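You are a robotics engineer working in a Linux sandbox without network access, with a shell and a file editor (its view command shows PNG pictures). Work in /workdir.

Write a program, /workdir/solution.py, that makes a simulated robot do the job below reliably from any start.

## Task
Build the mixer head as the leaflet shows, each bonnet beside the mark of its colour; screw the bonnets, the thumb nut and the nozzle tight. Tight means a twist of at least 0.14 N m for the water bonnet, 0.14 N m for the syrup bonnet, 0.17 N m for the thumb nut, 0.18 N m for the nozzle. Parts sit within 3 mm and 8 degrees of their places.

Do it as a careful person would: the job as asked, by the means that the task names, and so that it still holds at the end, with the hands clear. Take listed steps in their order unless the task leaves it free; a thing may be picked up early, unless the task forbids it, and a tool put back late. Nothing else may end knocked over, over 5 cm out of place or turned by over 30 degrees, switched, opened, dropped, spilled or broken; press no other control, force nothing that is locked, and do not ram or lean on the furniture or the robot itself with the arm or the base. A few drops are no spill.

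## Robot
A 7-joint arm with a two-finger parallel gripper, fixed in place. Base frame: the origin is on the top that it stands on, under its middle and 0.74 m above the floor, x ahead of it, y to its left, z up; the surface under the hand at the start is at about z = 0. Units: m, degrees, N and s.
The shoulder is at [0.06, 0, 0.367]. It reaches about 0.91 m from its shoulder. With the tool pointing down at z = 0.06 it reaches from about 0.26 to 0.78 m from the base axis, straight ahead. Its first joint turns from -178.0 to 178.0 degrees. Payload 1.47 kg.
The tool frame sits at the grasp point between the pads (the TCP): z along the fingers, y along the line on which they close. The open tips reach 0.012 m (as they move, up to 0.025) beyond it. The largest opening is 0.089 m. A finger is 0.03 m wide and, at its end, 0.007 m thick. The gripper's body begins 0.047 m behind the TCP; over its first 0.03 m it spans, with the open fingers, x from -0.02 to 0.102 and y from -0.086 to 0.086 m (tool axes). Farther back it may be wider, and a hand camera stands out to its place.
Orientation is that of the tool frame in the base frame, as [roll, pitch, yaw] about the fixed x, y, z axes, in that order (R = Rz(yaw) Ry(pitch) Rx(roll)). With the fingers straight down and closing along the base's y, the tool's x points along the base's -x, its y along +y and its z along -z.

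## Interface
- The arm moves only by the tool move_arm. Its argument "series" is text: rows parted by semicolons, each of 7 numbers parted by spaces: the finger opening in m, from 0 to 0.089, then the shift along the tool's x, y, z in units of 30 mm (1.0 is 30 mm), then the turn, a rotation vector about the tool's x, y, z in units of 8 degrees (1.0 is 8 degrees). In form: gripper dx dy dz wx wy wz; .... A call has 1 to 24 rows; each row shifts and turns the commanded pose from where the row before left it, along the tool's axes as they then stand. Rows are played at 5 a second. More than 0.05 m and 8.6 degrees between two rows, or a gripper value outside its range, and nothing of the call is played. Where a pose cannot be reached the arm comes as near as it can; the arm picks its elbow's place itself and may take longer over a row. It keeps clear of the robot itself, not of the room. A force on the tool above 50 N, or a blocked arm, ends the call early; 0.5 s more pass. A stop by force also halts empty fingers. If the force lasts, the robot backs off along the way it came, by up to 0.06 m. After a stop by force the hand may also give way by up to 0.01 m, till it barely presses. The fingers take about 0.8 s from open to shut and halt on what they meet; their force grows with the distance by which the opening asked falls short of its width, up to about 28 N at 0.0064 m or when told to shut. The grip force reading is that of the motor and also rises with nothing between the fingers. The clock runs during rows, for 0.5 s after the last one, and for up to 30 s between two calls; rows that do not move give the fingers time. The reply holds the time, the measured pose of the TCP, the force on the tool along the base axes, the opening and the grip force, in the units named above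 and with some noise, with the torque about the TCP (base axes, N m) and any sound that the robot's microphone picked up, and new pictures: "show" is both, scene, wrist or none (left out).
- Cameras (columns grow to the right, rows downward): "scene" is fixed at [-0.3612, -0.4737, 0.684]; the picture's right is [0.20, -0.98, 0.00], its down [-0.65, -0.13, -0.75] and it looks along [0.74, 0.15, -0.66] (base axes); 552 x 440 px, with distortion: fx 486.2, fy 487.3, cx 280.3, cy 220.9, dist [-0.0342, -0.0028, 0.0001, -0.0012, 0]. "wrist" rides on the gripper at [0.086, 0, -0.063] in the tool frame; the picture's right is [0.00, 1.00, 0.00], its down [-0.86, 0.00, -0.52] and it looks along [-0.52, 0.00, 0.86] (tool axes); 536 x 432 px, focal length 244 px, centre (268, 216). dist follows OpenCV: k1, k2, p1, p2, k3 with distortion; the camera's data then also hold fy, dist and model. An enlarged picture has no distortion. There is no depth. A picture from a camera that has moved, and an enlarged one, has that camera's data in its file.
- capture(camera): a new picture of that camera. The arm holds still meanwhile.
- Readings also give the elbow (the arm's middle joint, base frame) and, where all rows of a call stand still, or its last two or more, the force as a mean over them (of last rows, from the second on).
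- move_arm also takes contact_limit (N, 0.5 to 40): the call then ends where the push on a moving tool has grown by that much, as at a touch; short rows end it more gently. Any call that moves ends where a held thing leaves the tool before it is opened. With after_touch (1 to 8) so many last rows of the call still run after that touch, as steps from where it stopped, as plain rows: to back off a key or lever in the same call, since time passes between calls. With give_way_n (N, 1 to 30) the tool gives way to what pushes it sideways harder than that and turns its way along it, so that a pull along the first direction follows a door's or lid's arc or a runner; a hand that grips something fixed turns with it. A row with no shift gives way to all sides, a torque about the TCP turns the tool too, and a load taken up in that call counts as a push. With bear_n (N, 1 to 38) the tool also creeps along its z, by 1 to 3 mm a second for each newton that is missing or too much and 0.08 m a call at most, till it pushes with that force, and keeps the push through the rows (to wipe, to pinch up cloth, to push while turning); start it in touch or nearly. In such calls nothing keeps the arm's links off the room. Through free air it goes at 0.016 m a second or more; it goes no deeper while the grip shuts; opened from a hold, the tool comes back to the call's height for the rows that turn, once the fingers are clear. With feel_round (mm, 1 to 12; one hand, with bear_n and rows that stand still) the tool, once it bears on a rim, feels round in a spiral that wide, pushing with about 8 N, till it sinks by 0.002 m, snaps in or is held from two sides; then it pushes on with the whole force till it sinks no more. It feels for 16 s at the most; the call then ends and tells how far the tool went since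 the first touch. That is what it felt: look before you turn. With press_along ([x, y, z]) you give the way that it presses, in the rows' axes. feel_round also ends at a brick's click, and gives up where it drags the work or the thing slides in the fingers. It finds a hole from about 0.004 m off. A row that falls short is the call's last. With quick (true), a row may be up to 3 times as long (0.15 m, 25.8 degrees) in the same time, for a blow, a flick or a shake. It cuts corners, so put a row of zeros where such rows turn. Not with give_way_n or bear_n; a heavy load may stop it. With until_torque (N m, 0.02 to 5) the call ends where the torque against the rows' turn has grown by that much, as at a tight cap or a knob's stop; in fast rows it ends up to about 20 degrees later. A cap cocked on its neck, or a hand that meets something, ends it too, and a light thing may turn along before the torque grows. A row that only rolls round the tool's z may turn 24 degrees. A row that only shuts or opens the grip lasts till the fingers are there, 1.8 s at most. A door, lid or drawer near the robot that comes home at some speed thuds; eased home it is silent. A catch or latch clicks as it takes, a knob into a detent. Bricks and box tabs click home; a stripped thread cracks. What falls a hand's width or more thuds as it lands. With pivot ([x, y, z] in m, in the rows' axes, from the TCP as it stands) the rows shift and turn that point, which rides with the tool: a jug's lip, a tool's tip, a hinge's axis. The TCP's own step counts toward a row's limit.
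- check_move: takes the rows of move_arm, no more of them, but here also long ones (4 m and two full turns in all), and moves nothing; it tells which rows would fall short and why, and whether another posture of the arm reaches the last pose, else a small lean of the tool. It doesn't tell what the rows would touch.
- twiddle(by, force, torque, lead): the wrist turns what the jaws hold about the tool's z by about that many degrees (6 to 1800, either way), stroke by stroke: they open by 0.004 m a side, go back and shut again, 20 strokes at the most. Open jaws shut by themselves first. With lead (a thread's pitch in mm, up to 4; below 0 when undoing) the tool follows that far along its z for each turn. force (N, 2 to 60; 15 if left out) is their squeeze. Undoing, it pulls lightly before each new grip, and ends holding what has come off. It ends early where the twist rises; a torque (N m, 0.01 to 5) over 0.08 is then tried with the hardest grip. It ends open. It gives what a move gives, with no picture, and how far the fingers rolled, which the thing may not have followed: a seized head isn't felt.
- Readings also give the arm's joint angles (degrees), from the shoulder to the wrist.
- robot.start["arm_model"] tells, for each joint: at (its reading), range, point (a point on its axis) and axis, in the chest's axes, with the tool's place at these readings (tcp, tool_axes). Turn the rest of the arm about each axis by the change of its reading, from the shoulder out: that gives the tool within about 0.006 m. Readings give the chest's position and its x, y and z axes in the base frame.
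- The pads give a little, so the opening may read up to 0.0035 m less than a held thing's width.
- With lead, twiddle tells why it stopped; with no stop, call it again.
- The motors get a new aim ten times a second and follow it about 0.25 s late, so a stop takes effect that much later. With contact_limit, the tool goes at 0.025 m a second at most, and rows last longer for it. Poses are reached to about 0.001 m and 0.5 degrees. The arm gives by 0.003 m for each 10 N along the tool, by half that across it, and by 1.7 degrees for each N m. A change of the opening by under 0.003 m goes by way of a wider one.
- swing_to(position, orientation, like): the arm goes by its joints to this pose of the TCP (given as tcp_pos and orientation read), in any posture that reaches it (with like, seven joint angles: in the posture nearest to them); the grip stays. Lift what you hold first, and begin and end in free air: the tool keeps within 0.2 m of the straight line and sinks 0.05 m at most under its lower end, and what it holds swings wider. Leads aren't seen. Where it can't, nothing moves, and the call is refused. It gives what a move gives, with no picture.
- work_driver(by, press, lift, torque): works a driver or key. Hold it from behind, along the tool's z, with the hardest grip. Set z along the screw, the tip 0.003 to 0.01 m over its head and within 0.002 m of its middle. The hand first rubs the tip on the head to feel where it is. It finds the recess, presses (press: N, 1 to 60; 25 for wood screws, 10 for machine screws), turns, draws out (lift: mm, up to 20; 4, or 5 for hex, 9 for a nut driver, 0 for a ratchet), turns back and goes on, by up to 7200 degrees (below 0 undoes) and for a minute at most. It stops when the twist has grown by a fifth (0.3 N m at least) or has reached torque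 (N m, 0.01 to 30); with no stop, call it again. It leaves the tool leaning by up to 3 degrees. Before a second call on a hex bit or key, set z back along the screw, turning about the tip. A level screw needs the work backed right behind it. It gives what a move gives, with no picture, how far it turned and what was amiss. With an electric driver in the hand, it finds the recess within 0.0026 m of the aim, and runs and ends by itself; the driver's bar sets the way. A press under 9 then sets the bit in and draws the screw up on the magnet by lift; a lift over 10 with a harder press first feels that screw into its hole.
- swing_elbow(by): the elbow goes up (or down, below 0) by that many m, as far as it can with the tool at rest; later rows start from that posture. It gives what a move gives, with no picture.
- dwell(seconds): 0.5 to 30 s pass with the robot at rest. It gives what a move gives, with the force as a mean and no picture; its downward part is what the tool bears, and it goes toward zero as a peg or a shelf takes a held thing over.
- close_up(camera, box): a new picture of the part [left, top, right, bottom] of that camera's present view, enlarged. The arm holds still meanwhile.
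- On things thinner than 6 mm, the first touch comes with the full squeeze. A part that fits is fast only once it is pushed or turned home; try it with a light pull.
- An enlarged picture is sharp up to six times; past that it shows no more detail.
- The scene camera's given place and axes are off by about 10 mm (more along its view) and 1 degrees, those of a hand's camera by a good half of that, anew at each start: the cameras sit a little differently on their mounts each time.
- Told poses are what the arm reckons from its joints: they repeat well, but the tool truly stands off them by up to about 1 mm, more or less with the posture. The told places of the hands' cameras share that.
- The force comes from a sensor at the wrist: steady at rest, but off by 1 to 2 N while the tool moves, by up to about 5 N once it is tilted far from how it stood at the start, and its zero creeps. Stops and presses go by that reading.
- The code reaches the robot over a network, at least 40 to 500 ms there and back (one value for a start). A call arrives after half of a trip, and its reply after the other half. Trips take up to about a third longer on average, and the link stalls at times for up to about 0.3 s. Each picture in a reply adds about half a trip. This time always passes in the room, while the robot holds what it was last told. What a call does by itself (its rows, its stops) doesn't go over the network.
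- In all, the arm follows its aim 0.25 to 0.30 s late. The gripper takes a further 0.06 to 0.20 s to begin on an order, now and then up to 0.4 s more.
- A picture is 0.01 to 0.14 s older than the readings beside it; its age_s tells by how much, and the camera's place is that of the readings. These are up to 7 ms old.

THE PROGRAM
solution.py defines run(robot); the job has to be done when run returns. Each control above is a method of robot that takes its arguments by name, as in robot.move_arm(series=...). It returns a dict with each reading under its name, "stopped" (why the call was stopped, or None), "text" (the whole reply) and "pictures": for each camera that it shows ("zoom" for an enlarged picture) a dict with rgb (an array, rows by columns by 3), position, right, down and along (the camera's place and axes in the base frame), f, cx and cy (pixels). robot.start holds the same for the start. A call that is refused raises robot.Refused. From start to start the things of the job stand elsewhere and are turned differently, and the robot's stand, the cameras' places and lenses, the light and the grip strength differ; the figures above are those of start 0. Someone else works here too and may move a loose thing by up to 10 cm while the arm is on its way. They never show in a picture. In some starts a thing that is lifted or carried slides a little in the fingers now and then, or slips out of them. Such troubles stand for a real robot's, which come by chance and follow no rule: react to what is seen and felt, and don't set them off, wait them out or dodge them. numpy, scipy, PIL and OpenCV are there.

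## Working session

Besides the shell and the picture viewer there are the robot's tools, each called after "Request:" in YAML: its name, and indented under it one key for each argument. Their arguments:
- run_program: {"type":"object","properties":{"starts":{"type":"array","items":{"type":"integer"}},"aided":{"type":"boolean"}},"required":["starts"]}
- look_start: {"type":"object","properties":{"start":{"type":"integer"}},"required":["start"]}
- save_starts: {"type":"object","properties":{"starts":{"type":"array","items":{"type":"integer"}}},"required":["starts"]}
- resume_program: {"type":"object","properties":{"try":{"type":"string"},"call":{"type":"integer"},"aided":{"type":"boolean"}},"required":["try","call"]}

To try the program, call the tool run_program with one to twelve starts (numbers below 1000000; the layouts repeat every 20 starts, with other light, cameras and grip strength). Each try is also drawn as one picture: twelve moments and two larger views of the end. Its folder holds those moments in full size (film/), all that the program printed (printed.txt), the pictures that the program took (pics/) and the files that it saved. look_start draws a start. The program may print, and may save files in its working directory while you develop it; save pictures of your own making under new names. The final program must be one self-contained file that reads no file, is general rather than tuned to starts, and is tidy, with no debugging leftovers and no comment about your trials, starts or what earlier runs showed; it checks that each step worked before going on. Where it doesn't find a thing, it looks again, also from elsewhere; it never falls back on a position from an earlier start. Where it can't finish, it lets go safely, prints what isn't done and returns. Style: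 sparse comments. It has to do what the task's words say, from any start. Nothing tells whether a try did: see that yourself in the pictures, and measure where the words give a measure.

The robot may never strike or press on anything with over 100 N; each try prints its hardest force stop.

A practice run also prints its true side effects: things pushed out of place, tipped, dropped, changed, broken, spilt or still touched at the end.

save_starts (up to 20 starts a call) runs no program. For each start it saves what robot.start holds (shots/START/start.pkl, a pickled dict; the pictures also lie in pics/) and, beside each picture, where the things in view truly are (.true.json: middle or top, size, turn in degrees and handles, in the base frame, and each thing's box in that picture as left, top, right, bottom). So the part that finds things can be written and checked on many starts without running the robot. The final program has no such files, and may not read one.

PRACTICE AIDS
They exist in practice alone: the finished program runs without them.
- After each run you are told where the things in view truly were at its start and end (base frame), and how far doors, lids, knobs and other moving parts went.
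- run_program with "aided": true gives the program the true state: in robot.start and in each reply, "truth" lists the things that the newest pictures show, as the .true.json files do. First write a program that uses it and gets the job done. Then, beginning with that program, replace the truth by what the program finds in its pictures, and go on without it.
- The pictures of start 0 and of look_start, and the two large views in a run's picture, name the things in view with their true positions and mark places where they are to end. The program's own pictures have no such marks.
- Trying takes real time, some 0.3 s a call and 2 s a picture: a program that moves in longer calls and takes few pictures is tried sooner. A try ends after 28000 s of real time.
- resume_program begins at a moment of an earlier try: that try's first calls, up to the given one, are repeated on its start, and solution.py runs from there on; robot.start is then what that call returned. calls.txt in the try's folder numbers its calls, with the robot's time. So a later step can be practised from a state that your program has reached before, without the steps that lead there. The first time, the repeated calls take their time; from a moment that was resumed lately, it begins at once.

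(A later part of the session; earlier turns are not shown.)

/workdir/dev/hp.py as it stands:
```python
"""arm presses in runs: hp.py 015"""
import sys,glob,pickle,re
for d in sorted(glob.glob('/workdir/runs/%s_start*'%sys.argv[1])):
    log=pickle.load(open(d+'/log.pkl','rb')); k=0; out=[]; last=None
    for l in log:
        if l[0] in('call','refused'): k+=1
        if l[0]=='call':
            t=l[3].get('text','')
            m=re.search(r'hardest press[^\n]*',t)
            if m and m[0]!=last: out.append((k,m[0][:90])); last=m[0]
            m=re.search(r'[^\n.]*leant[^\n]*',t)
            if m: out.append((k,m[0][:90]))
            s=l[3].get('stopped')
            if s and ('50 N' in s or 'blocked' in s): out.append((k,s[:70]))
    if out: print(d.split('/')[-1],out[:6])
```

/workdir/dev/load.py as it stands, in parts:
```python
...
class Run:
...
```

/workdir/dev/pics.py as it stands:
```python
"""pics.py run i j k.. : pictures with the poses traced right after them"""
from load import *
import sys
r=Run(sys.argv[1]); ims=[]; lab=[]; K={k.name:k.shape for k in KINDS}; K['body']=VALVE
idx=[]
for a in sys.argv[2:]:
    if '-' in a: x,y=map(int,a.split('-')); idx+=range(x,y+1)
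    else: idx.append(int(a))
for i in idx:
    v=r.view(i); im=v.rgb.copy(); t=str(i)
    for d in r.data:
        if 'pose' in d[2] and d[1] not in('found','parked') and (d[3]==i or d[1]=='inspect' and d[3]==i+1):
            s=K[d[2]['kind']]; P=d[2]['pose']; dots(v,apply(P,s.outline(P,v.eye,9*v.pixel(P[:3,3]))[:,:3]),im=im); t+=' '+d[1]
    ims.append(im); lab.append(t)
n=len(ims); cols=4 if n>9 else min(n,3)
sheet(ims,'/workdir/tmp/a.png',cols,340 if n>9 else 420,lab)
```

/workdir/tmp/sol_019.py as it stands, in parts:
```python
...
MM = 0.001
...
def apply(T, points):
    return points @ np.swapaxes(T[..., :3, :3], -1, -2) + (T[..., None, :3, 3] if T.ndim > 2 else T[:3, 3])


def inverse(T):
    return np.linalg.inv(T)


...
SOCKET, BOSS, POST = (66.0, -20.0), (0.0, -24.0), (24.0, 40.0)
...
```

Request:
run_program:
  starts: [103,117,207,204,206,215,200,202,208,214]
  aided: true

```text
start 103: the program ran to its end; ended at 1261 s after 578 calls; force stops 0; side effects: none; picture: runs/019_start103/film.png
truly, at the start (base frame, m): ceramic sleeve middle [0.422, -0.31, 0.017], turned 59.0 degrees; flow piston middle [0.323, -0.446, 0.022], turned 50.0 degrees; spring middle [0.085, -0.573, 0.01], turned -125.0 degrees; solenoid coil middle [0.424, -0.204, 0.015], turned -145.0 degrees; ceramic sleeve middle [0.213, -0.42, 0.017], turned -32.0 degrees; flow piston middle [0.369, -0.226, 0.022], turned 101.0 degrees; spring middle [0.085, -0.325, 0.01], turned -151.0 degrees; solenoid coil middle [0.12, -0.181, 0.015], turned -116.0 degrees; coil yoke middle [0.321, 0.054, 0.022], turned 90.0 degrees; nozzle seal middle [0.314, -0.059, 0.023], turned 90.0 degrees; diffuser middle [0.204, 0.008, 0.025], turned 90.0 degrees; water bonnet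 middle [0.195, -0.729, 0.029], turned 22.0 degrees; syrup bonnet middle [0.131, -0.57, 0.029], turned -97.0 degrees; thumb nut middle [0.414, 0.029, 0.008], turned -113.0 degrees; nozzle middle [0.344, -0.318, 0.038], turned -103.0 degrees; nozzle parts board middle [0.259, 0.008, 0.01], turned 90.0 degrees
truly, at the end (base frame, m): solenoid coil middle [0.215, -0.277, 0.055], turned 169.0 degrees; solenoid coil middle [0.215, -0.325, 0.055], turned -95.0 degrees; coil yoke middle [0.215, -0.301, 0.072], turned -90.0 degrees; nozzle seal middle [0.279, -0.301, 0.043], turned 42.0 degrees; diffuser middle [0.28, -0.3, 0.061], turned 24.0 degrees; water bonnet middle [0.275, -0.366, 0.069], turned -79.0 degrees; syrup bonnet middle [0.275, -0.234, 0.069], turned -47.0 degrees; thumb nut middle [0.215, -0.3, 0.082], turned 139.0 degrees; nozzle middle [0.279, -0.3, 0.08], turned -166.0 degrees; mixer head leaflet middle [-0.081, -0.363, 0.133], turned 90.0 degrees; regulator parts board middle [0.279, -0.61, 0.006], turned 91.0 degrees; nozzle parts board middle [0.259, 0.008, 0.01], turned 90.0 degrees
At the sleeve: the fingers did not close on the sleeve as they should
The mixer head is built and tight.
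real 1433 cpu 59 pics 156

start 117: the program ran to its end; ended at 1087 s after 569 calls; force stops 0; side effects: none; picture: runs/019_start117/film.png
truly, at the start (base frame, m): ceramic sleeve middle [0.748, 0.464, 0.017], turned 24.0 degrees; flow piston middle [0.578, 0.28, 0.007], turned 81.0 degrees; spring middle [0.43, 0.458, 0.01], turned -142.0 degrees; solenoid coil middle [0.066, 0.314, 0.027], turned 156.0 degrees; ceramic sleeve middle [0.526, 0.402, 0.017], turned 120.0 degrees; flow piston middle [0.588, 0.471, 0.022], turned 83.0 degrees; spring middle [0.618, 0.407, 0.01], turned -133.0 degrees; solenoid coil middle [0.25, 0.485, 0.015], turned 134.0 degrees; coil yoke middle [0.117, 0.354, 0.022], turned 156.0 degrees; nozzle seal middle [0.217, 0.302, 0.023], turned 156.0 degrees; diffuser middle [0.349, 0.142, 0.021], turned -12.0 degrees; water bonnet middle [0.7, 0.162, 0.041], turned 154.0 degrees; syrup bonnet middle [0.591, 0.232, 0.017], turned 93.0 degrees; thumb nut middle [0.355, 0.452, 0.008], turned -91.0 degrees; nozzle middle [0.495, 0.17, 0.035], turned -33.0 degrees; mixer head leaflet middle [0.425, -0.013, 0.133], turned 175.0 degrees
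truly, at the end (base frame, m): solenoid coil middle [0.427, 0.265, 0.055], turned 87.0 degrees; solenoid coil middle [0.475, 0.265, 0.055], turned 101.0 degrees; coil yoke middle [0.451, 0.265, 0.072], turned 0.0 degrees; nozzle seal middle [0.451, 0.329, 0.043], turned 135.0 degrees; diffuser middle [0.45, 0.329, 0.061], turned 15.0 degrees; water bonnet middle [0.516, 0.325, 0.069], turned 170.0 degrees; syrup bonnet middle [0.384, 0.325, 0.069], turned 171.0 degrees; thumb nut middle [0.45, 0.265, 0.082], turned -162.0 degrees; nozzle middle [0.45, 0.329, 0.08], turned -28.0 degrees; mixer head leaflet middle [0.425, -0.013, 0.133], turned 175.0 degrees; regulator parts board middle [0.737, 0.263, 0.006], turned -175.0 degrees; nozzle parts board middle [0.133, 0.279, 0.01], turned 156.0 degrees
The mixer head is built and tight.
real 1312 cpu 59 pics 150

start 207: the program ran to its end; ended at 1154 s after 612 calls; force stops 0; side effects: none; picture: runs/019_start207/film.png
truly, at the start (base frame, m): ceramic sleeve middle [0.101, -0.196, 0.017], turned 110.0 degrees; flow piston middle [0.527, -0.353, 0.022], turned 109.0 degrees; spring middle [0.445, -0.376, 0.01], turned -127.0 degrees; solenoid coil middle [0.868, -0.213, 0.027], turned -5.0 degrees; ceramic sleeve middle [0.444, -0.089, 0.017], turned -133.0 degrees; flow piston middle [0.306, -0.366, 0.022], turned 10.0 degrees; spring middle [0.184, -0.336, 0.01], turned -158.0 degrees; solenoid coil middle [0.537, -0.107, 0.015], turned 112.0 degrees; coil yoke middle [0.833, -0.267, 0.022], turned -5.0 degrees; nozzle seal middle [0.721, -0.251, 0.023], turned -5.0 degrees; diffuser middle [0.607, -0.343, 0.021], turned 103.0 degrees; water bonnet middle [0.162, -0.071, 0.017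], turned 56.0 degrees; syrup bonnet middle [0.29, -0.147, 0.041], turned -55.0 degrees; thumb nut middle [0.873, -0.148, 0.02], turned 85.0 degrees; nozzle middle [0.452, -0.293, 0.038], turned 114.0 degrees; mixer head leaflet middle [0.683, 0.088, 0.133], turned -15.0 degrees
truly, at the end (base frame, m): solenoid coil middle [0.574, -0.165, 0.055], turned -10.0 degrees; solenoid coil middle [0.526, -0.165, 0.055], turned 130.0 degrees; coil yoke middle [0.55, -0.165, 0.072], turned 0.0 degrees; nozzle seal middle [0.55, -0.228, 0.043], turned 27.0 degrees; diffuser middle [0.55, -0.229, 0.061], turned 102.0 degrees; water bonnet middle [0.484, -0.225, 0.069], turned 54.0 degrees; syrup bonnet middle [0.616, -0.225, 0.069], turned -45.0 degrees; thumb nut middle [0.55, -0.165, 0.082], turned 41.0 degrees; nozzle middle [0.55, -0.229, 0.08], turned 159.0 degrees; regulator parts board middle [0.294, -0.195, 0.006], turned 1.0 degrees; mixer head leaflet middle [0.683, 0.088, 0.133], turned -15.0 degrees; nozzle parts board middle [0.793, -0.202, 0.01], turned -5.0 degrees
At the water bonnet: the water bonnet is not where it was
The mixer head is built and tight.
real 1397 cpu 80 pics 162

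start 204: the program ran to its end; ended at 1082 s after 587 calls; force stops 0; side effects: none; picture: runs/019_start204/film.png
truly, at the start (base frame, m): ceramic sleeve middle [0.324, -0.225, 0.017], turned -2.0 degrees; flow piston middle [0.366, -0.263, 0.022], turned 140.0 degrees; spring middle [0.339, -0.297, 0.007], turned 141.0 degrees; solenoid coil middle [0.58, -0.646, 0.027], turned -39.0 degrees; ceramic sleeve middle [-0.031, -0.197, 0.017], turned -43.0 degrees; flow piston middle [0.279, -0.161, 0.022], turned -139.0 degrees; spring middle [0.379, -0.524, 0.01], turned -74.0 degrees; solenoid coil middle [0.534, -0.608, 0.027], turned -39.0 degrees; coil yoke middle [0.521, -0.671, 0.022], turned -39.0 degrees; nozzle seal middle [0.438, -0.594, 0.023], turned -39.0 degrees; diffuser middle [0.297, -0.554, 0.021], turned 17.0 degrees; water bonnet middle [0.212, -0.215, 0.041], turned -79.0 degrees; syrup bonnet middle [0.143, -0.334, 0.041], turned -146.0 degrees; thumb nut middle [0.45, -0.361, 0.008], turned -24.0 degrees; nozzle middle [0.254, -0.479, 0.035], turned 103.0 degrees; mixer head leaflet middle [0.595, -0.252, 0.133], turned -35.0 degrees
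truly, at the end (base frame, m): solenoid coil middle [0.36, -0.382, 0.055], turned -25.0 degrees; solenoid coil middle [0.326, -0.348, 0.055], turned 109.0 degrees; coil yoke middle [0.343, -0.365, 0.072], turned -45.0 degrees; nozzle seal middle [0.298, -0.41, 0.043], turned -19.0 degrees; diffuser middle [0.298, -0.409, 0.061], turned 29.0 degrees; water bonnet middle [0.254, -0.36, 0.069], turned -80.0 degrees; syrup bonnet middle [0.347, -0.453, 0.069], turned -116.0 degrees; thumb nut middle [0.343, -0.364, 0.082], turned -58.0 degrees; nozzle middle [0.298, -0.409, 0.08], turned 121.0 degrees; mixer head leaflet middle [0.595, -0.252, 0.133], turned -35.0 degrees; regulator parts board middle [0.121, -0.236, 0.006], turned -41.0 degrees; nozzle parts board middle [0.525, -0.595, 0.01], turned -39.0 degrees
At the spring: the spring is not where it was
The mixer head is built and tight.
real 1372 cpu 68 pics 154

start 206: the program ran to its end; ended at 1069 s after 564 calls; force stops 0; side effects: none; picture: runs/019_start206/film.png
truly, at the start (base frame, m): ceramic sleeve middle [0.362, 0.133, 0.017], turned 138.0 degrees; flow piston middle [0.244, 0.189, 0.022], turned 27.0 degrees; spring middle [0.62, 0.181, 0.01], turned -135.0 degrees; solenoid coil middle [0.884, 0.075, 0.027], turned 8.0 degrees; ceramic sleeve middle [0.448, 0.241, 0.017], turned -62.0 degrees; flow piston middle [0.204, -0.118, 0.022], turned 100.0 degrees; spring middle [0.565, -0.075, 0.01], turned -126.0 degrees; solenoid coil middle [0.482, -0.087, 0.015], turned -55.0 degrees; coil yoke middle [0.862, 0.014, 0.022], turned 8.0 degrees; nozzle seal middle [0.749, 0.005, 0.023], turned 8.0 degrees; diffuser middle [0.513, 0.173, 0.021], turned -7.0 degrees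; water bonnet middle [0.362, -0.065, 0.029], turned 167.0 degrees; syrup bonnet middle [0.353, 0.085, 0.023], turned -136.0 degrees; thumb nut middle [0.547, -0.045, 0.012], turned -26.0 degrees; nozzle middle [0.734, 0.109, 0.047], turned 98.0 degrees; regulator parts board middle [0.23, 0.025, 0.006], turned 0.0 degrees
truly, at the end (base frame, m): solenoid coil middle [0.524, 0.086, 0.055], turned -17.0 degrees; solenoid coil middle [0.476, 0.085, 0.055], turned -27.0 degrees; coil yoke middle [0.5, 0.085, 0.072], turned 0.0 degrees; nozzle seal middle [0.5, 0.022, 0.043], turned 80.0 degrees; diffuser middle [0.5, 0.022, 0.061], turned -34.0 degrees; water bonnet middle [0.434, 0.025, 0.069], turned -166.0 degrees; syrup bonnet middle [0.566, 0.025, 0.069], turned 170.0 degrees; thumb nut middle [0.5, 0.085, 0.082], turned -178.0 degrees; nozzle middle [0.5, 0.021, 0.08], turned 82.0 degrees; regulator parts board middle [0.23, 0.025, 0.006], turned 0.0 degrees; mixer head leaflet middle [0.413, 0.372, 0.133], turned 1.0 degrees; nozzle parts board middle [0.809, 0.069, 0.01], turned 8.0 degrees
The mixer head is built and tight.
real 1339 cpu 62 pics 146

start 215: the program ran to its end; ended at 1207 s after 616 calls; force stops 0; side effects: none; picture: runs/019_start215/film.png
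truly, at the start (base frame, m): ceramic sleeve middle [0.338, 0.271, 0.009], turned 132.0 degrees; flow piston middle [0.563, 0.161, 0.022], turned 59.0 degrees; spring middle [0.517, 0.146, 0.01], turned -38.0 degrees; solenoid coil middle [0.735, 0.361, 0.015], turned -8.0 degrees; ceramic sleeve middle [0.142, 0.271, 0.017], turned -143.0 degrees; flow piston middle [0.276, 0.41, 0.022], turned 72.0 degrees; solenoid coil middle [0.612, 0.237, 0.015], turned 171.0 degrees; coil yoke middle [0.74, 0.479, 0.022], turned 45.0 degrees; nozzle seal middle [0.655, 0.403, 0.023], turned 45.0 degrees; diffuser middle [0.453, 0.484, 0.021], turned 33.0 degrees; water bonnet middle [0.32, 0.014, 0.041], turned 151.0 degrees; syrup bonnet middle [0.445, 0.08, 0.041], turned 5.0 degrees; thumb nut middle [0.584, 0.308, 0.008], turned -22.0 degrees; nozzle middle [0.376, 0.424, 0.035], turned 176.0 degrees; mixer head leaflet middle [0.298, 0.62, 0.133], turned 42.0 degrees
truly, at the end (base frame, m): solenoid coil middle [0.452, 0.359, 0.055], turned 5.0 degrees; solenoid coil middle [0.418, 0.326, 0.055], turned -162.0 degrees; coil yoke middle [0.435, 0.342, 0.072], turned 45.0 degrees; nozzle seal middle [0.48, 0.297, 0.043], turned -133.0 degrees; diffuser middle [0.48, 0.297, 0.061], turned 18.0 degrees; water bonnet middle [0.431, 0.254, 0.069], turned 175.0 degrees; syrup bonnet middle [0.524, 0.347, 0.069], turned 36.0 degrees; thumb nut middle [0.435, 0.343, 0.082], turned 31.0 degrees; nozzle middle [0.48, 0.298, 0.08], turned 146.0 degrees; regulator parts board middle [0.327, 0.098, 0.006], turned 42.0 degrees; nozzle parts board middle [0.664, 0.49, 0.01], turned 45.0 degrees; mixer head leaflet middle [0.298, 0.62, 0.133], turned 42.0 degrees
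At the seal: the arm was stopped: the held thing left the tool; the commanded pose is now the measured one
The mixer head is built and tight.
real 1485 cpu 69 pics 167

start 200: the program ran to its end; ended at 1309 s after 623 calls; force stops 0; side effects: none; picture: runs/019_start200/film.png
truly, at the start (base frame, m): ceramic sleeve middle [0.3, -0.399, 0.017], turned -120.0 degrees; flow piston middle [-0.015, -0.267, 0.022], turned 167.0 degrees; spring middle [0.268, -0.343, 0.01], turned 169.0 degrees; solenoid coil middle [0.694, -0.17, 0.027], turned 19.0 degrees; ceramic sleeve middle [0.177, -0.418, 0.017], turned 133.0 degrees; flow piston middle [-0.032, -0.227, 0.022], turned -83.0 degrees; spring middle [0.358, -0.061, 0.01], turned 5.0 degrees; solenoid coil middle [0.578, -0.415, 0.015], turned -34.0 degrees; coil yoke middle [0.683, -0.234, 0.022], turned 18.0 degrees; nozzle seal middle [0.574, -0.263, 0.023], turned 18.0 degrees; diffuser middle [0.743, -0.41, 0.021], turned 28.0 degrees; water bonnet middle [0.148, -0.338, 0.041], turned -102.0 degrees; syrup bonnet middle [0.275, -0.213, 0.017], turned -146.0 degrees; thumb nut middle [0.63, -0.418, 0.008], turned -43.0 degrees; nozzle middle [0.334, -0.156, 0.035], turned -62.0 degrees; nozzle parts board middle [0.622, -0.189, 0.01], turned 19.0 degrees
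truly, at the end (base frame, m): solenoid coil middle [0.425, -0.215, 0.055], turned 11.0 degrees; solenoid coil middle [0.376, -0.215, 0.055], turned 10.0 degrees; coil yoke middle [0.4, -0.215, 0.072], turned -180.0 degrees; nozzle seal middle [0.4, -0.279, 0.043], turned 13.0 degrees; diffuser middle [0.401, -0.279, 0.061], turned 26.0 degrees; water bonnet middle [0.334, -0.275, 0.069], turned -64.0 degrees; syrup bonnet middle [0.466, -0.275, 0.069], turned -8.0 degrees; thumb nut middle [0.4, -0.215, 0.082], turned -77.0 degrees; nozzle middle [0.4, -0.279, 0.08], turned -57.0 degrees; nozzle parts board middle [0.622, -0.189, 0.01], turned 19.0 degrees; regulator parts board middle [0.13, -0.275, 0.006], turned 0.0 degrees; mixer head leaflet middle [0.385, 0.101, 0.133], turned 3.0 degrees
At the spring: the arm was stopped: the held thing left the tool; the commanded pose is now the measured one
At the coil: the arm was stopped: stopped in row 13: the held thing left the tool; the commanded pose is now the measured one
The mixer head is built and tight.
real 1518 cpu 72 pics 167

start 202: the program ran to its end; ended at 1234 s after 555 calls; force stops 0; side effects: none; picture: runs/019_start202/film.png
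truly, at the start (base frame, m): ceramic sleeve middle [0.129, -0.638, 0.017], turned -120.0 degrees; flow piston middle [0.415, -0.432, 0.022], turned -162.0 degrees; spring middle [0.195, -0.258, 0.01], turned 92.0 degrees; solenoid coil middle [0.415, -0.174, 0.015], turned 25.0 degrees; ceramic sleeve middle [0.416, -0.585, 0.017], turned -141.0 degrees; flow piston middle [0.411, -0.657, 0.022], turned 118.0 degrees; spring middle [0.371, -0.449, 0.01], turned -5.0 degrees; solenoid coil middle [0.131, -0.278, 0.015], turned -147.0 degrees; coil yoke middle [0.326, -0.067, 0.022], turned 94.0 degrees; nozzle seal middle [0.327, -0.181, 0.023], turned 94.0 degrees; diffuser middle [0.157, -0.39, 0.021], turned -66.0 degrees; water bonnet middle [0.13, -0.705, 0.029], turned -84.0 degrees; syrup bonnet middle [0.156, -0.548, 0.017], turned 42.0 degrees; thumb nut middle [0.217, 0.044, 0.008], turned -139.0 degrees; nozzle middle [0.42, -0.042, 0.035], turned -7.0 degrees; nozzle parts board middle [0.268, -0.117, 0.01], turned 94.0 degrees
truly, at the end (base frame, m): solenoid coil middle [0.215, -0.376, 0.055], turned -28.0 degrees; solenoid coil middle [0.215, -0.425, 0.055], turned -146.0 degrees; coil yoke middle [0.215, -0.4, 0.072], turned 90.0 degrees; nozzle seal middle [0.279, -0.4, 0.043], turned 65.0 degrees; diffuser middle [0.278, -0.4, 0.061], turned -71.0 degrees; water bonnet middle [0.275, -0.466, 0.069], turned -56.0 degrees; syrup bonnet middle [0.275, -0.334, 0.069], turned 115.0 degrees; thumb nut middle [0.215, -0.4, 0.082], turned 95.0 degrees; nozzle middle [0.279, -0.4, 0.08], turned -60.0 degrees; regulator parts board middle [0.275, -0.67, 0.006], turned 90.0 degrees; mixer head leaflet middle [-0.056, -0.51, 0.133], turned 75.0 degrees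; nozzle parts board middle [0.268, -0.117, 0.01], turned 94.0 degrees
The mixer head is built and tight.
real 1380 cpu 56 pics 144

start 208: the program ran to its end; ended at 1202 s after 650 calls; force stops 0; side effects: none; picture: runs/019_start208/film.png
truly, at the start (base frame, m): ceramic sleeve middle [0.631, -0.103, 0.017], turned -53.0 degrees; flow piston middle [0.571, -0.212, 0.022], turned -52.0 degrees; spring middle [0.612, -0.062, 0.01], turned 163.0 degrees; solenoid coil middle [0.217, 0.198, 0.027], turned 116.0 degrees; ceramic sleeve middle [0.548, 0.052, 0.017], turned 32.0 degrees; flow piston middle [0.539, -0.051, 0.022], turned 114.0 degrees; spring middle [0.546, -0.236, 0.01], turned -74.0 degrees; solenoid coil middle [0.243, 0.144, 0.027], turned 116.0 degrees; coil yoke middle [0.281, 0.195, 0.022], turned 116.0 degrees; nozzle seal middle [0.324, 0.09, 0.023], turned 116.0 degrees; diffuser middle [0.195, 0.104, 0.025], turned 116.0 degrees; water bonnet middle [0.662, -0.4, 0.041], turned -50.0 degrees; syrup bonnet middle [0.578, -0.404, 0.016], turned -42.0 degrees; thumb nut middle [0.158, 0.17, 0.02], turned -154.0 degrees; nozzle middle [0.308, -0.123, 0.035], turned 119.0 degrees; mixer head leaflet middle [0.338, -0.393, 0.133], turned 142.0 degrees
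truly, at the end (base frame, m): solenoid coil middle [0.418, -0.114, 0.055], turned 36.0 degrees; solenoid coil middle [0.452, -0.148, 0.055], turned 69.0 degrees; coil yoke middle [0.435, -0.131, 0.072], turned -45.0 degrees; nozzle seal middle [0.48, -0.085, 0.043], turned 80.0 degrees; diffuser middle [0.48, -0.086, 0.061], turned 64.0 degrees; water bonnet middle [0.524, -0.135, 0.069], turned -23.0 degrees; syrup bonnet middle [0.431, -0.042, 0.069], turned -135.0 degrees; thumb nut middle [0.435, -0.131, 0.082], turned 157.0 degrees; nozzle middle [0.48, -0.085, 0.08], turned 121.0 degrees; mixer head leaflet middle [0.338, -0.393, 0.133], turned 142.0 degrees; regulator parts board middle [0.7, -0.313, 0.006], turned 139.0 degrees; nozzle parts board middle [0.245, 0.128, 0.01], turned 116.0 degrees
The mixer head is built and tight.
real 1470 cpu 96 pics 177

start 214: the program ran to its end; ended at 1114 s after 614 calls; force stops 0; side effects: none; picture: runs/019_start214/film.png
truly, at the start (base frame, m): ceramic sleeve middle [0.613, 0.263, 0.017], turned -27.0 degrees; flow piston middle [0.85, 0.265, 0.022], turned 14.0 degrees; spring middle [0.689, 0.027, 0.01], turned 10.0 degrees; solenoid coil middle [0.327, 0.277, 0.015], turned 133.0 degrees; ceramic sleeve middle [0.689, 0.241, 0.017], turned -66.0 degrees; flow piston middle [0.584, 0.014, 0.022], turned 167.0 degrees; spring middle [0.755, -0.082, 0.01], turned 115.0 degrees; solenoid coil middle [0.525, -0.032, 0.015], turned 65.0 degrees; coil yoke middle [0.261, 0.117, 0.022], turned 163.0 degrees; nozzle seal middle [0.367, 0.078, 0.023], turned 163.0 degrees; diffuser middle [0.27, -0.008, 0.025], turned 163.0 degrees; water bonnet middle [0.736, -0.014, 0.016],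 turned -177.0 degrees; syrup bonnet middle [0.703, -0.035, 0.029], turned -171.0 degrees; thumb nut middle [0.197, 0.009, 0.02], turned -107.0 degrees; nozzle middle [0.506, 0.22, 0.035], turned -175.0 degrees; mixer head leaflet middle [0.53, -0.246, 0.133], turned 176.0 degrees
truly, at the end (base frame, m): solenoid coil middle [0.527, 0.065, 0.055], turned 96.0 degrees; solenoid coil middle [0.574, 0.065, 0.055], turned 70.0 degrees; coil yoke middle [0.549, 0.065, 0.072], turned 180.0 degrees; nozzle seal middle [0.55, 0.129, 0.043], turned 160.0 degrees; diffuser middle [0.551, 0.129, 0.061], turned -175.0 degrees; water bonnet middle [0.616, 0.125, 0.069], turned 100.0 degrees; syrup bonnet middle [0.484, 0.125, 0.069], turned -146.0 degrees; thumb nut middle [0.55, 0.065, 0.082], turned -133.0 degrees; nozzle middle [0.55, 0.129, 0.08], turned 175.0 degrees; nozzle parts board middle [0.286, 0.045, 0.01], turned 163.0 degrees; regulator parts board middle [0.82, 0.125, 0.006], turned 180.0 degrees; mixer head leaflet middle [0.53, -0.246, 0.133], turned 176.0 degrees
At the sleeve: the fingers did not close on the sleeve as they should
The mixer head is built and tight.
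real 1387 cpu 70 pics 160
```

```bash
cd /workdir/dev; cat > t40.py <<'E'
"""last true places of hidden parts, in the body frame; twiddle stops"""
from load import *
import sys,os
for d in sorted(glob.glob('/workdir/runs/%s_start*'%sys.argv[1])):
    if not os.path.exists(d+'/log.pkl'): continue
    r=Run(d.split('/')[-1]); last={}; tw=[]
    for l in r.log:
        if l[0]=='call':
            for t in l[3].get('truth') or []:
                if t['name'] in('ceramic sleeve','flow piston','spring'):
                    p=apply(inverse(r.body),np.array(t['centre']))/MM
                    if p[2]>35 and abs(abs(p[0])-66)<8 and abs(p[1]-SOCKET[1])<8: last[t['name'][-6:],p[0]>0]=(np.hypot(abs(p[0])-66,p[1]-SOCKET[1]),p[2],t['tilt'])
            if l[1]=='twiddle' and l[3]['stopped']: tw.append('%.2f%s'%(l[2]['torque'],'' if 'twist at the wrist rose' in l[3]['stopped'] else '?'+l[3]['stopped'][:40]))
    print(d[-3:],' '.join('%s %.1f/%.0f/%d'%(k[0][:3],*v) for k,v in sorted(last.items())),tw)
E
python3 t40.py 019; python3 hp.py 019 | tail; for s in 103 207 204 208 214; do echo == $s; python3 tr.py 019 $s 22 | cut -c1-150; done
```

```text
103 pis 0.6/58/0 pis 0.8/58/0 sle 0.9/45/0 sle 0.8/45/0 spr 0.6/81/0 spr 0.4/81/0 ['0.22', '0.22', '0.27', '0.29']
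117 pis 1.2/58/0 pis 1.3/58/0 sle 0.5/45/0 sle 1.3/45/0 spr 1.3/81/0 spr 0.5/81/0 ['0.22', '0.22', '0.27', '0.29']
200 pis 0.7/58/0 pis 0.1/57/0 sle 0.3/45/0 sle 0.1/45/0 spr 0.3/81/0 spr 0.9/81/0 ['0.22', '0.22', '0.27', '0.29']
202 pis 1.3/58/0 pis 0.3/58/0 sle 0.3/45/0 sle 1.0/45/0 spr 1.0/81/0 spr 0.3/81/0 ['0.22', '0.22', '0.27', '0.29']
204 pis 0.8/58/0 pis 1.2/58/0 sle 0.5/45/0 sle 0.3/45/0 spr 0.8/81/0 spr 1.2/81/0 ['0.22', '0.22', '0.27', '0.29']
206 pis 0.2/58/0 pis 1.5/58/0 sle 0.9/45/0 sle 0.9/45/0 spr 1.2/81/0 spr 1.5/81/0 ['0.22', '0.22', '0.27', '0.29']
207 pis 0.7/58/0 pis 0.9/58/0 sle 0.7/45/0 sle 0.9/45/0 spr 0.6/81/0 spr 0.9/81/0 ['0.22', '0.22', '0.27', '0.29']
208 pis 0.7/58/0 pis 0.5/58/0 sle 0.4/45/0 sle 0.5/45/0 spr 0.4/81/0 spr 1.3/81/0 ['0.22', '0.22', '0.27', '0.29']
214 pis 0.4/58/0 pis 1.5/58/0 sle 0.4/45/0 sle 0.5/45/0 spr 1.4/81/0 spr 1.5/81/0 ['0.22', '0.22', '0.27', '0.29']
215 pis 0.5/58/0 pis 0.4/58/0 sle 0.5/45/180 sle 0.4/45/0 spr 1.1/81/0 spr 0.4/81/0 ['0.22', '0.22', '0.27', '0.29']
== 103
## 019_start103 felt 2
32/p16 inspect nozzle 0.57 [-4.1 0.9 3.17] tilt 6.50 z 3.39
55/p24 TROUBLE sleeve the fingers did not close on the sleeve as they should Trouble('the
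89/p34 inspect sleeve 0.37 [ 10.67 9.89 -16.35] tilt 95.96 z 2.70
89/p34 hunt ['sleeve']
== 207
## 019_start207 felt 0
198/p71 plan water bonnet 22.02 125.00 park 90 0
203/p72 TROUBLE water bonnet the water bonnet is not where it was Trouble('the
209/p74 inspect water bonnet 0.05 [ 2.31 -18.91 -5.96] tilt 84.55 z 7.57
209/p74 hunt ['water bonnet']
218/p79 plan water bonnet 30.16 140.00 park 90 0
237/p82 parked water bonnet 1.30
== 204
## 019_start204 felt 3
36/p18 inspect spring 0.39 [-3. -5. 0.] tilt 90.00 z 6.76
148/p53 plan spring 7.62 90.00 None 0
184/p62 TROUBLE spring the spring is not where it was Trouble('the
191/p64 inspect spring -0.02 [ 9. 16. -3.24] tilt 90.00 z 6.76
191/p64 hunt ['spring']
== 208
## 019_start208 felt 20
32/p16 inspect nozzle 0.18 [ 7.19 -1.36 -8.32] tilt 85.97 z 24.22
40/p20 inspect spring 0.31 [-18.62 -14.5 1.5 ] tilt 111.34 z 11.90
44/p22 inspect nozzle 0.23 [19.44 1.25 7.22] tilt 96.29 z 36.26
48/p24 inspect spring 0.28 [11. 10.88 0.51] tilt 91.14 z 10.71
52/p26 inspect nozzle 0.28 [ 6.54 -1.84 -4.12] tilt 102.62 z 28.74
56/p28 inspect nozzle 0.28 [ 5.09 16.18 -3.33] tilt 76.88 z 13.93
60/p30 inspect nozzle 0.24 [12.53 10.58 -0.01] tilt 90.04 z 37.23
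60/p30 hunt ['nozzle', 'spring']
299/p103 plan syrup bonnet 12.94 75.00 park 90 0
318/p106 parked syrup bonnet 1.48
484/p145 hold thumb nut 0.61 0.76 SLID [0.3 0.53 0.69] 0.11 open 23.20
588/p164 hold diffuser 0.39 0.65 SLID [ 0.01 0.08 -2.12] 1.75 open 13.50
== 214
## 019_start214 felt 0
52/p22 TROUBLE sleeve the fingers did not close on the sleeve as they should Trouble('the
86/p32 inspect sleeve 0.21 [19.96 -7.15 -8.92] tilt 89.78 z 8.14
86/p32 hunt ['sleeve']
228/p77 plan water bonnet 10.07 90.00 park 90 1
247/p80 parked water bonnet 1.02
```

```bash
cd /workdir/dev; grep -E "sunk|peck|=====" ../runs/019_start208/trace.txt | awk '/=====/{name=$5" "$6} /peck/{c[name]++} END{for(k in c) print k,c[k]}'; grep -B3 -A14 "peck" ../runs/019_start208/trace.txt | grep -v "stop: " | cut -c1-130 | tail -42; sed -n 1,60p ../runs/019_start208/trace.txt | grep -E "nozzle|spring|hunt|views" | cut -c1-120; python3 pics.py 019_start215 17-22 | tail -1
```

```text
coil  9
yoke  2
diffuser  1
sleeve  1
nozzle  1
water bonnet 6
[463 p139 812s] sunk 88.75 of 74.00 [0. 0.] [-0.12  0.37] [-0.5 -0.5  0.1]
[464 p139 814s] peck 89.23 of 74.00 [ 0.07 -0.72] [ 0.78 -1.33] [ 0.  -0.7 -0.4]
[465 p139 818s] peck 74.78 of 74.00 [-0.68 -0.13] [-0.22  0.27] [-1.7  2.1  0.4]
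[468 p140 822s] body [-0.24 -0.33  0.35]
[468 p140 822s] seated yoke 0.58 0.59 [-0.53  0.17 70.  ] 0.00
[468 p140 822s] ===== thumb nut
[472 p142 827s] inspect thumb nut 0.95 [-0.19 -0.75 -0.09] tilt 0.12 z 11.91
[473 p143 827s] plan thumb nut 1.92 30.00 None 0
[478 p144 835s] hover thumb nut 0.90 [-0.14 -0.4   0.  ]
[482 p144 842s] shut -1.30 [ 0.31 -0.46  0.3 ] [ 0.1 -0.6 -0.4]
[484 p145 845s] hold thumb nut 0.61 0.76 SLID [0.3  0.53 0.69] 0.11 open 23.20
[488 p146 849s] hold thumb nut 0.69 0.69  [-0.    0.   -0.02] 0.00 open 23.20
[489 p147 849s] body [ 0.12 -0.52  0.49]
[491 p147 853s] sunk 80.01 of 81.10 [0. 0.] [-0.65  0.12] [-1.1 -0.9 -0.3]
[494 p148 858s] body [ 0.04 -0.59  0.3 ]
[494 p148 858s] seated thumb nut 0.87 0.87 [-0.    0.35 80.  ] 0.00
[497 p149 862s] body [-0.01  0.03  0.58]
--
[593 p166 1078s] body [-0.11 -0.59  0.76]
[595 p166 1082s] sunk 49.40 of 40.00 [0. 0.] [-0.07  0.11] [-0.3 -0.3 -0.4]
[596 p166 1084s] peck 39.60 of 40.00 [-0.46 -0.06] [-0.67 -0.29] [-0.1  0.   0.1]
[599 p167 1088s] body [-0.48 -0.31  0.06]
[599 p167 1088s] seated diffuser 0.83 0.84 [-0.18  0.53 40.  ] 0.00
[599 p167 1088s] ===== nozzle
[603 p169 1093s] inspect nozzle 0.53 [-0.22  0.36  0.44] tilt 0.40 z 0.44
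[604 p170 1093s] plan nozzle 0.86 15.00 None 0
[609 p171 1102s] hover nozzle 0.59 [ 0.28 -0.6  -0.  ]
[613 p171 1108s] shut -0.50 [-0.09 -0.28  1.41] [ 0.5 -0.1  0.2]
[615 p172 1111s] hold nozzle 0.42 0.38  [1.15 0.5  0.  ] 0.00 open 51.50
[619 p173 1115s] hold nozzle 0.39 0.45  [-0.    0.15  0.18] 0.00 open 51.50
[620 p174 1115s] body [ 0.08 -0.57  0.57]
[623 p174 1123s] sunk 51.86 of 49.00 [0. 0.] [ 1.   -0.12] [ 0.2 -0.1 -0.5]
[624 p174 1125s] peck 49.17 of 49.00 [-0.85  0.07] [-0.8   0.18] [-1.3  0.4  2.3]
[627 p175 1129s] body [-0.29 -0.62  0.27]
[627 p175 1129s] seated nozzle 0.57 0.57 [ 0.53 -0.18 49.  ] 0.00
[631 p176 1134s] body [-0.1  -0.1   0.44]
[634 p176 1148s] twiddle 220.00 z 48.46 [ 24.1  23.6 -32.4 136.2  28.8  26.4  87.9] 64.50
[638 p176 1162s] twiddle 220.00 z 46.06 [ 19.5  22.9 -28.2 136.4  25.5  25.3  90.4] 65.30
[642 p176 1176s] twiddle 220.00 z 44.96 [ 18.3  22.8 -27.  136.5  24.7  24.8  90.9] 65.30
[646 p176 1194s] twiddle 63.00 z 44.36 [-10.9  20.   -0.5 137.5  -0.2  22.4 -29.2] 65.50
[649 p177 1200s] body [-0.1  -0.26  0.64]
[649 p177 1200s] seated nozzle 0.51 0.51 [-0.18 -0.18 46.  ] 0.00
[28 p14 27s] views 10 of 10
[28 p14 27s] found nozzle 0.54 [ 307.79 -123.12   35.  ] 0.00
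[28 p14 27s] found spring 0.49 [612.19 -61.3   10.  ] 0.00
[28 p14 27s] found spring 0.34 [ 565.16 -222.94    6.76] 90.00
[32 p16 52s] inspect nozzle 0.18 [ 7.19 -1.36 -8.32] tilt 85.97 z 24.22
[36 p18 60s] inspect spring 0.62 [1. 0. 0.] tilt 0.00 z 0.00
[40 p20 66s] inspect spring 0.31 [-18.62 -14.5    1.5 ] tilt 111.34 z 11.90
[40 p20 66s] found nozzle 0.36 [593.91  85.55  25.21] 90.00
[40 p20 66s] found spring 0.38 [537.63  45.86  10.  ] 0.00
[44 p22 78s] inspect nozzle 0.23 [19.44  1.25  7.22] tilt 96.29 z 36.26
[48 p24 88s] inspect spring 0.28 [11.   10.88  0.51] tilt 91.14 z 10.71
[48 p24 88s] found nozzle 0.34 [ 573.72 -245.96   25.21] 90.00
[52 p26 102s] inspect nozzle 0.28 [ 6.54 -1.84 -4.12] tilt 102.62 z 28.74
[52 p26 102s] found nozzle 0.33 [226.65 450.05  25.21] 90.00
[56 p28 113s] inspect nozzle 0.28 [ 5.09 16.18 -3.33] tilt 76.88 z 13.93
[56 p28 113s] found nozzle 0.32 [ 699.13 -411.56   37.21] 90.00
[60 p30 123s] inspect nozzle 0.24 [12.53 10.58 -0.01] tilt 90.04 z 37.23
[60 p30 123s] hunt ['nozzle', 'spring']
[80 p40 145s] views 10 of 10
[80 p40 145s] found nozzle 0.60 [287.2  -52.71  35.  ] 0.00
[80 p40 145s] found spring 0.43 [ 548.16 -236.94   10.  ] 0.00
[84 p42 156s] inspect spring 0.52 [-2.  1.  0.] tilt 0.00 z 0.00
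```

View /workdir/tmp/a.png

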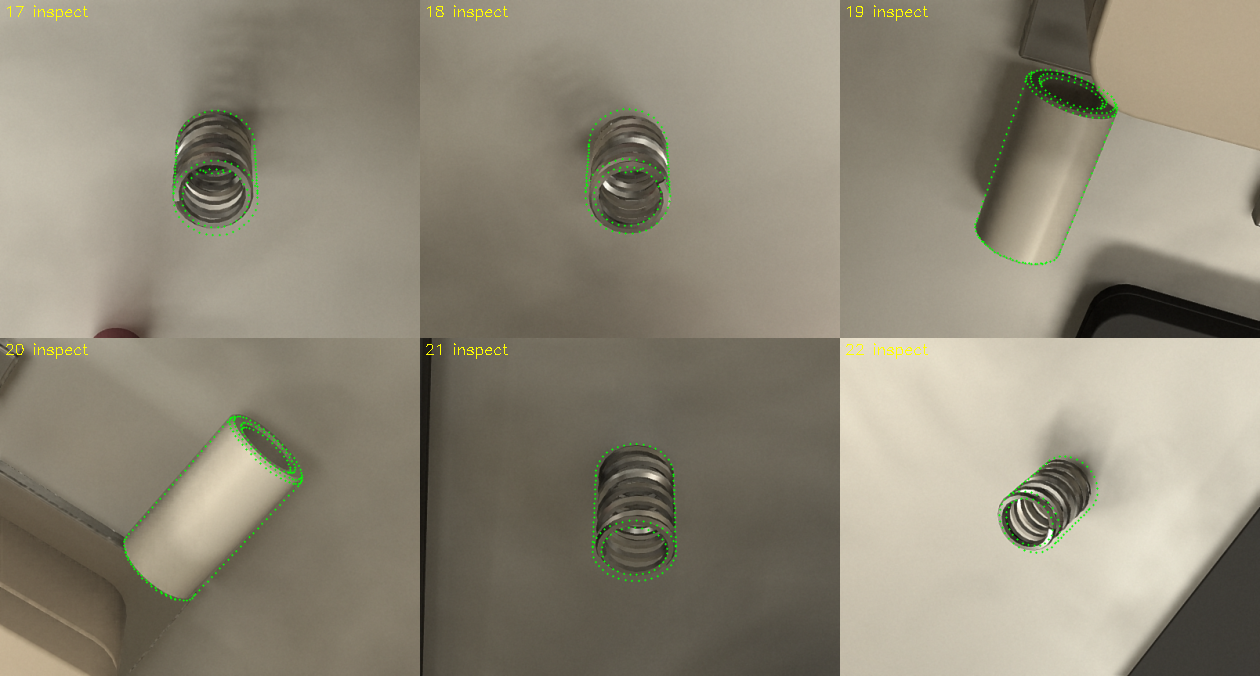

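```bash
cd /workdir && wc -l src/*.py && cat dev/build.py
```

```text
   232 src/a_base.py
    87 src/b_arm.py
   132 src/c_view.py
    83 src/d_body.py
   179 src/e_shapes.py
   143 src/f_parts.py
   189 src/g_find.py
   212 src/h_cell.py
   262 src/h_finder.py
   183 src/i_plan.py
   412 src/j_job.py
  2114 total
import sys,glob,os
os.chdir('/workdir')
# usage: build.py [final] [extra files...]
args=sys.argv[1:]; final='final' in args
s=''.join(open(f).read() for f in sorted(glob.glob('src/*.py')))
if final:
    s=''.join(l for l in s.splitlines(True) if not l.strip().startswith('trace('))
else:
    for f in args: s+='\n'+open(f).read()
    s+='\n'+open('dev/rec.py').read()
open('solution.py','w').write(s)
open('dev/sol.py','w').write(''.join(open(f).read() for f in sorted(glob.glob('src/*.py')))+'\ndef trace(*a,**k):\n    if VERBOSE: print(*a)\nVERBOSE=False\n')
```

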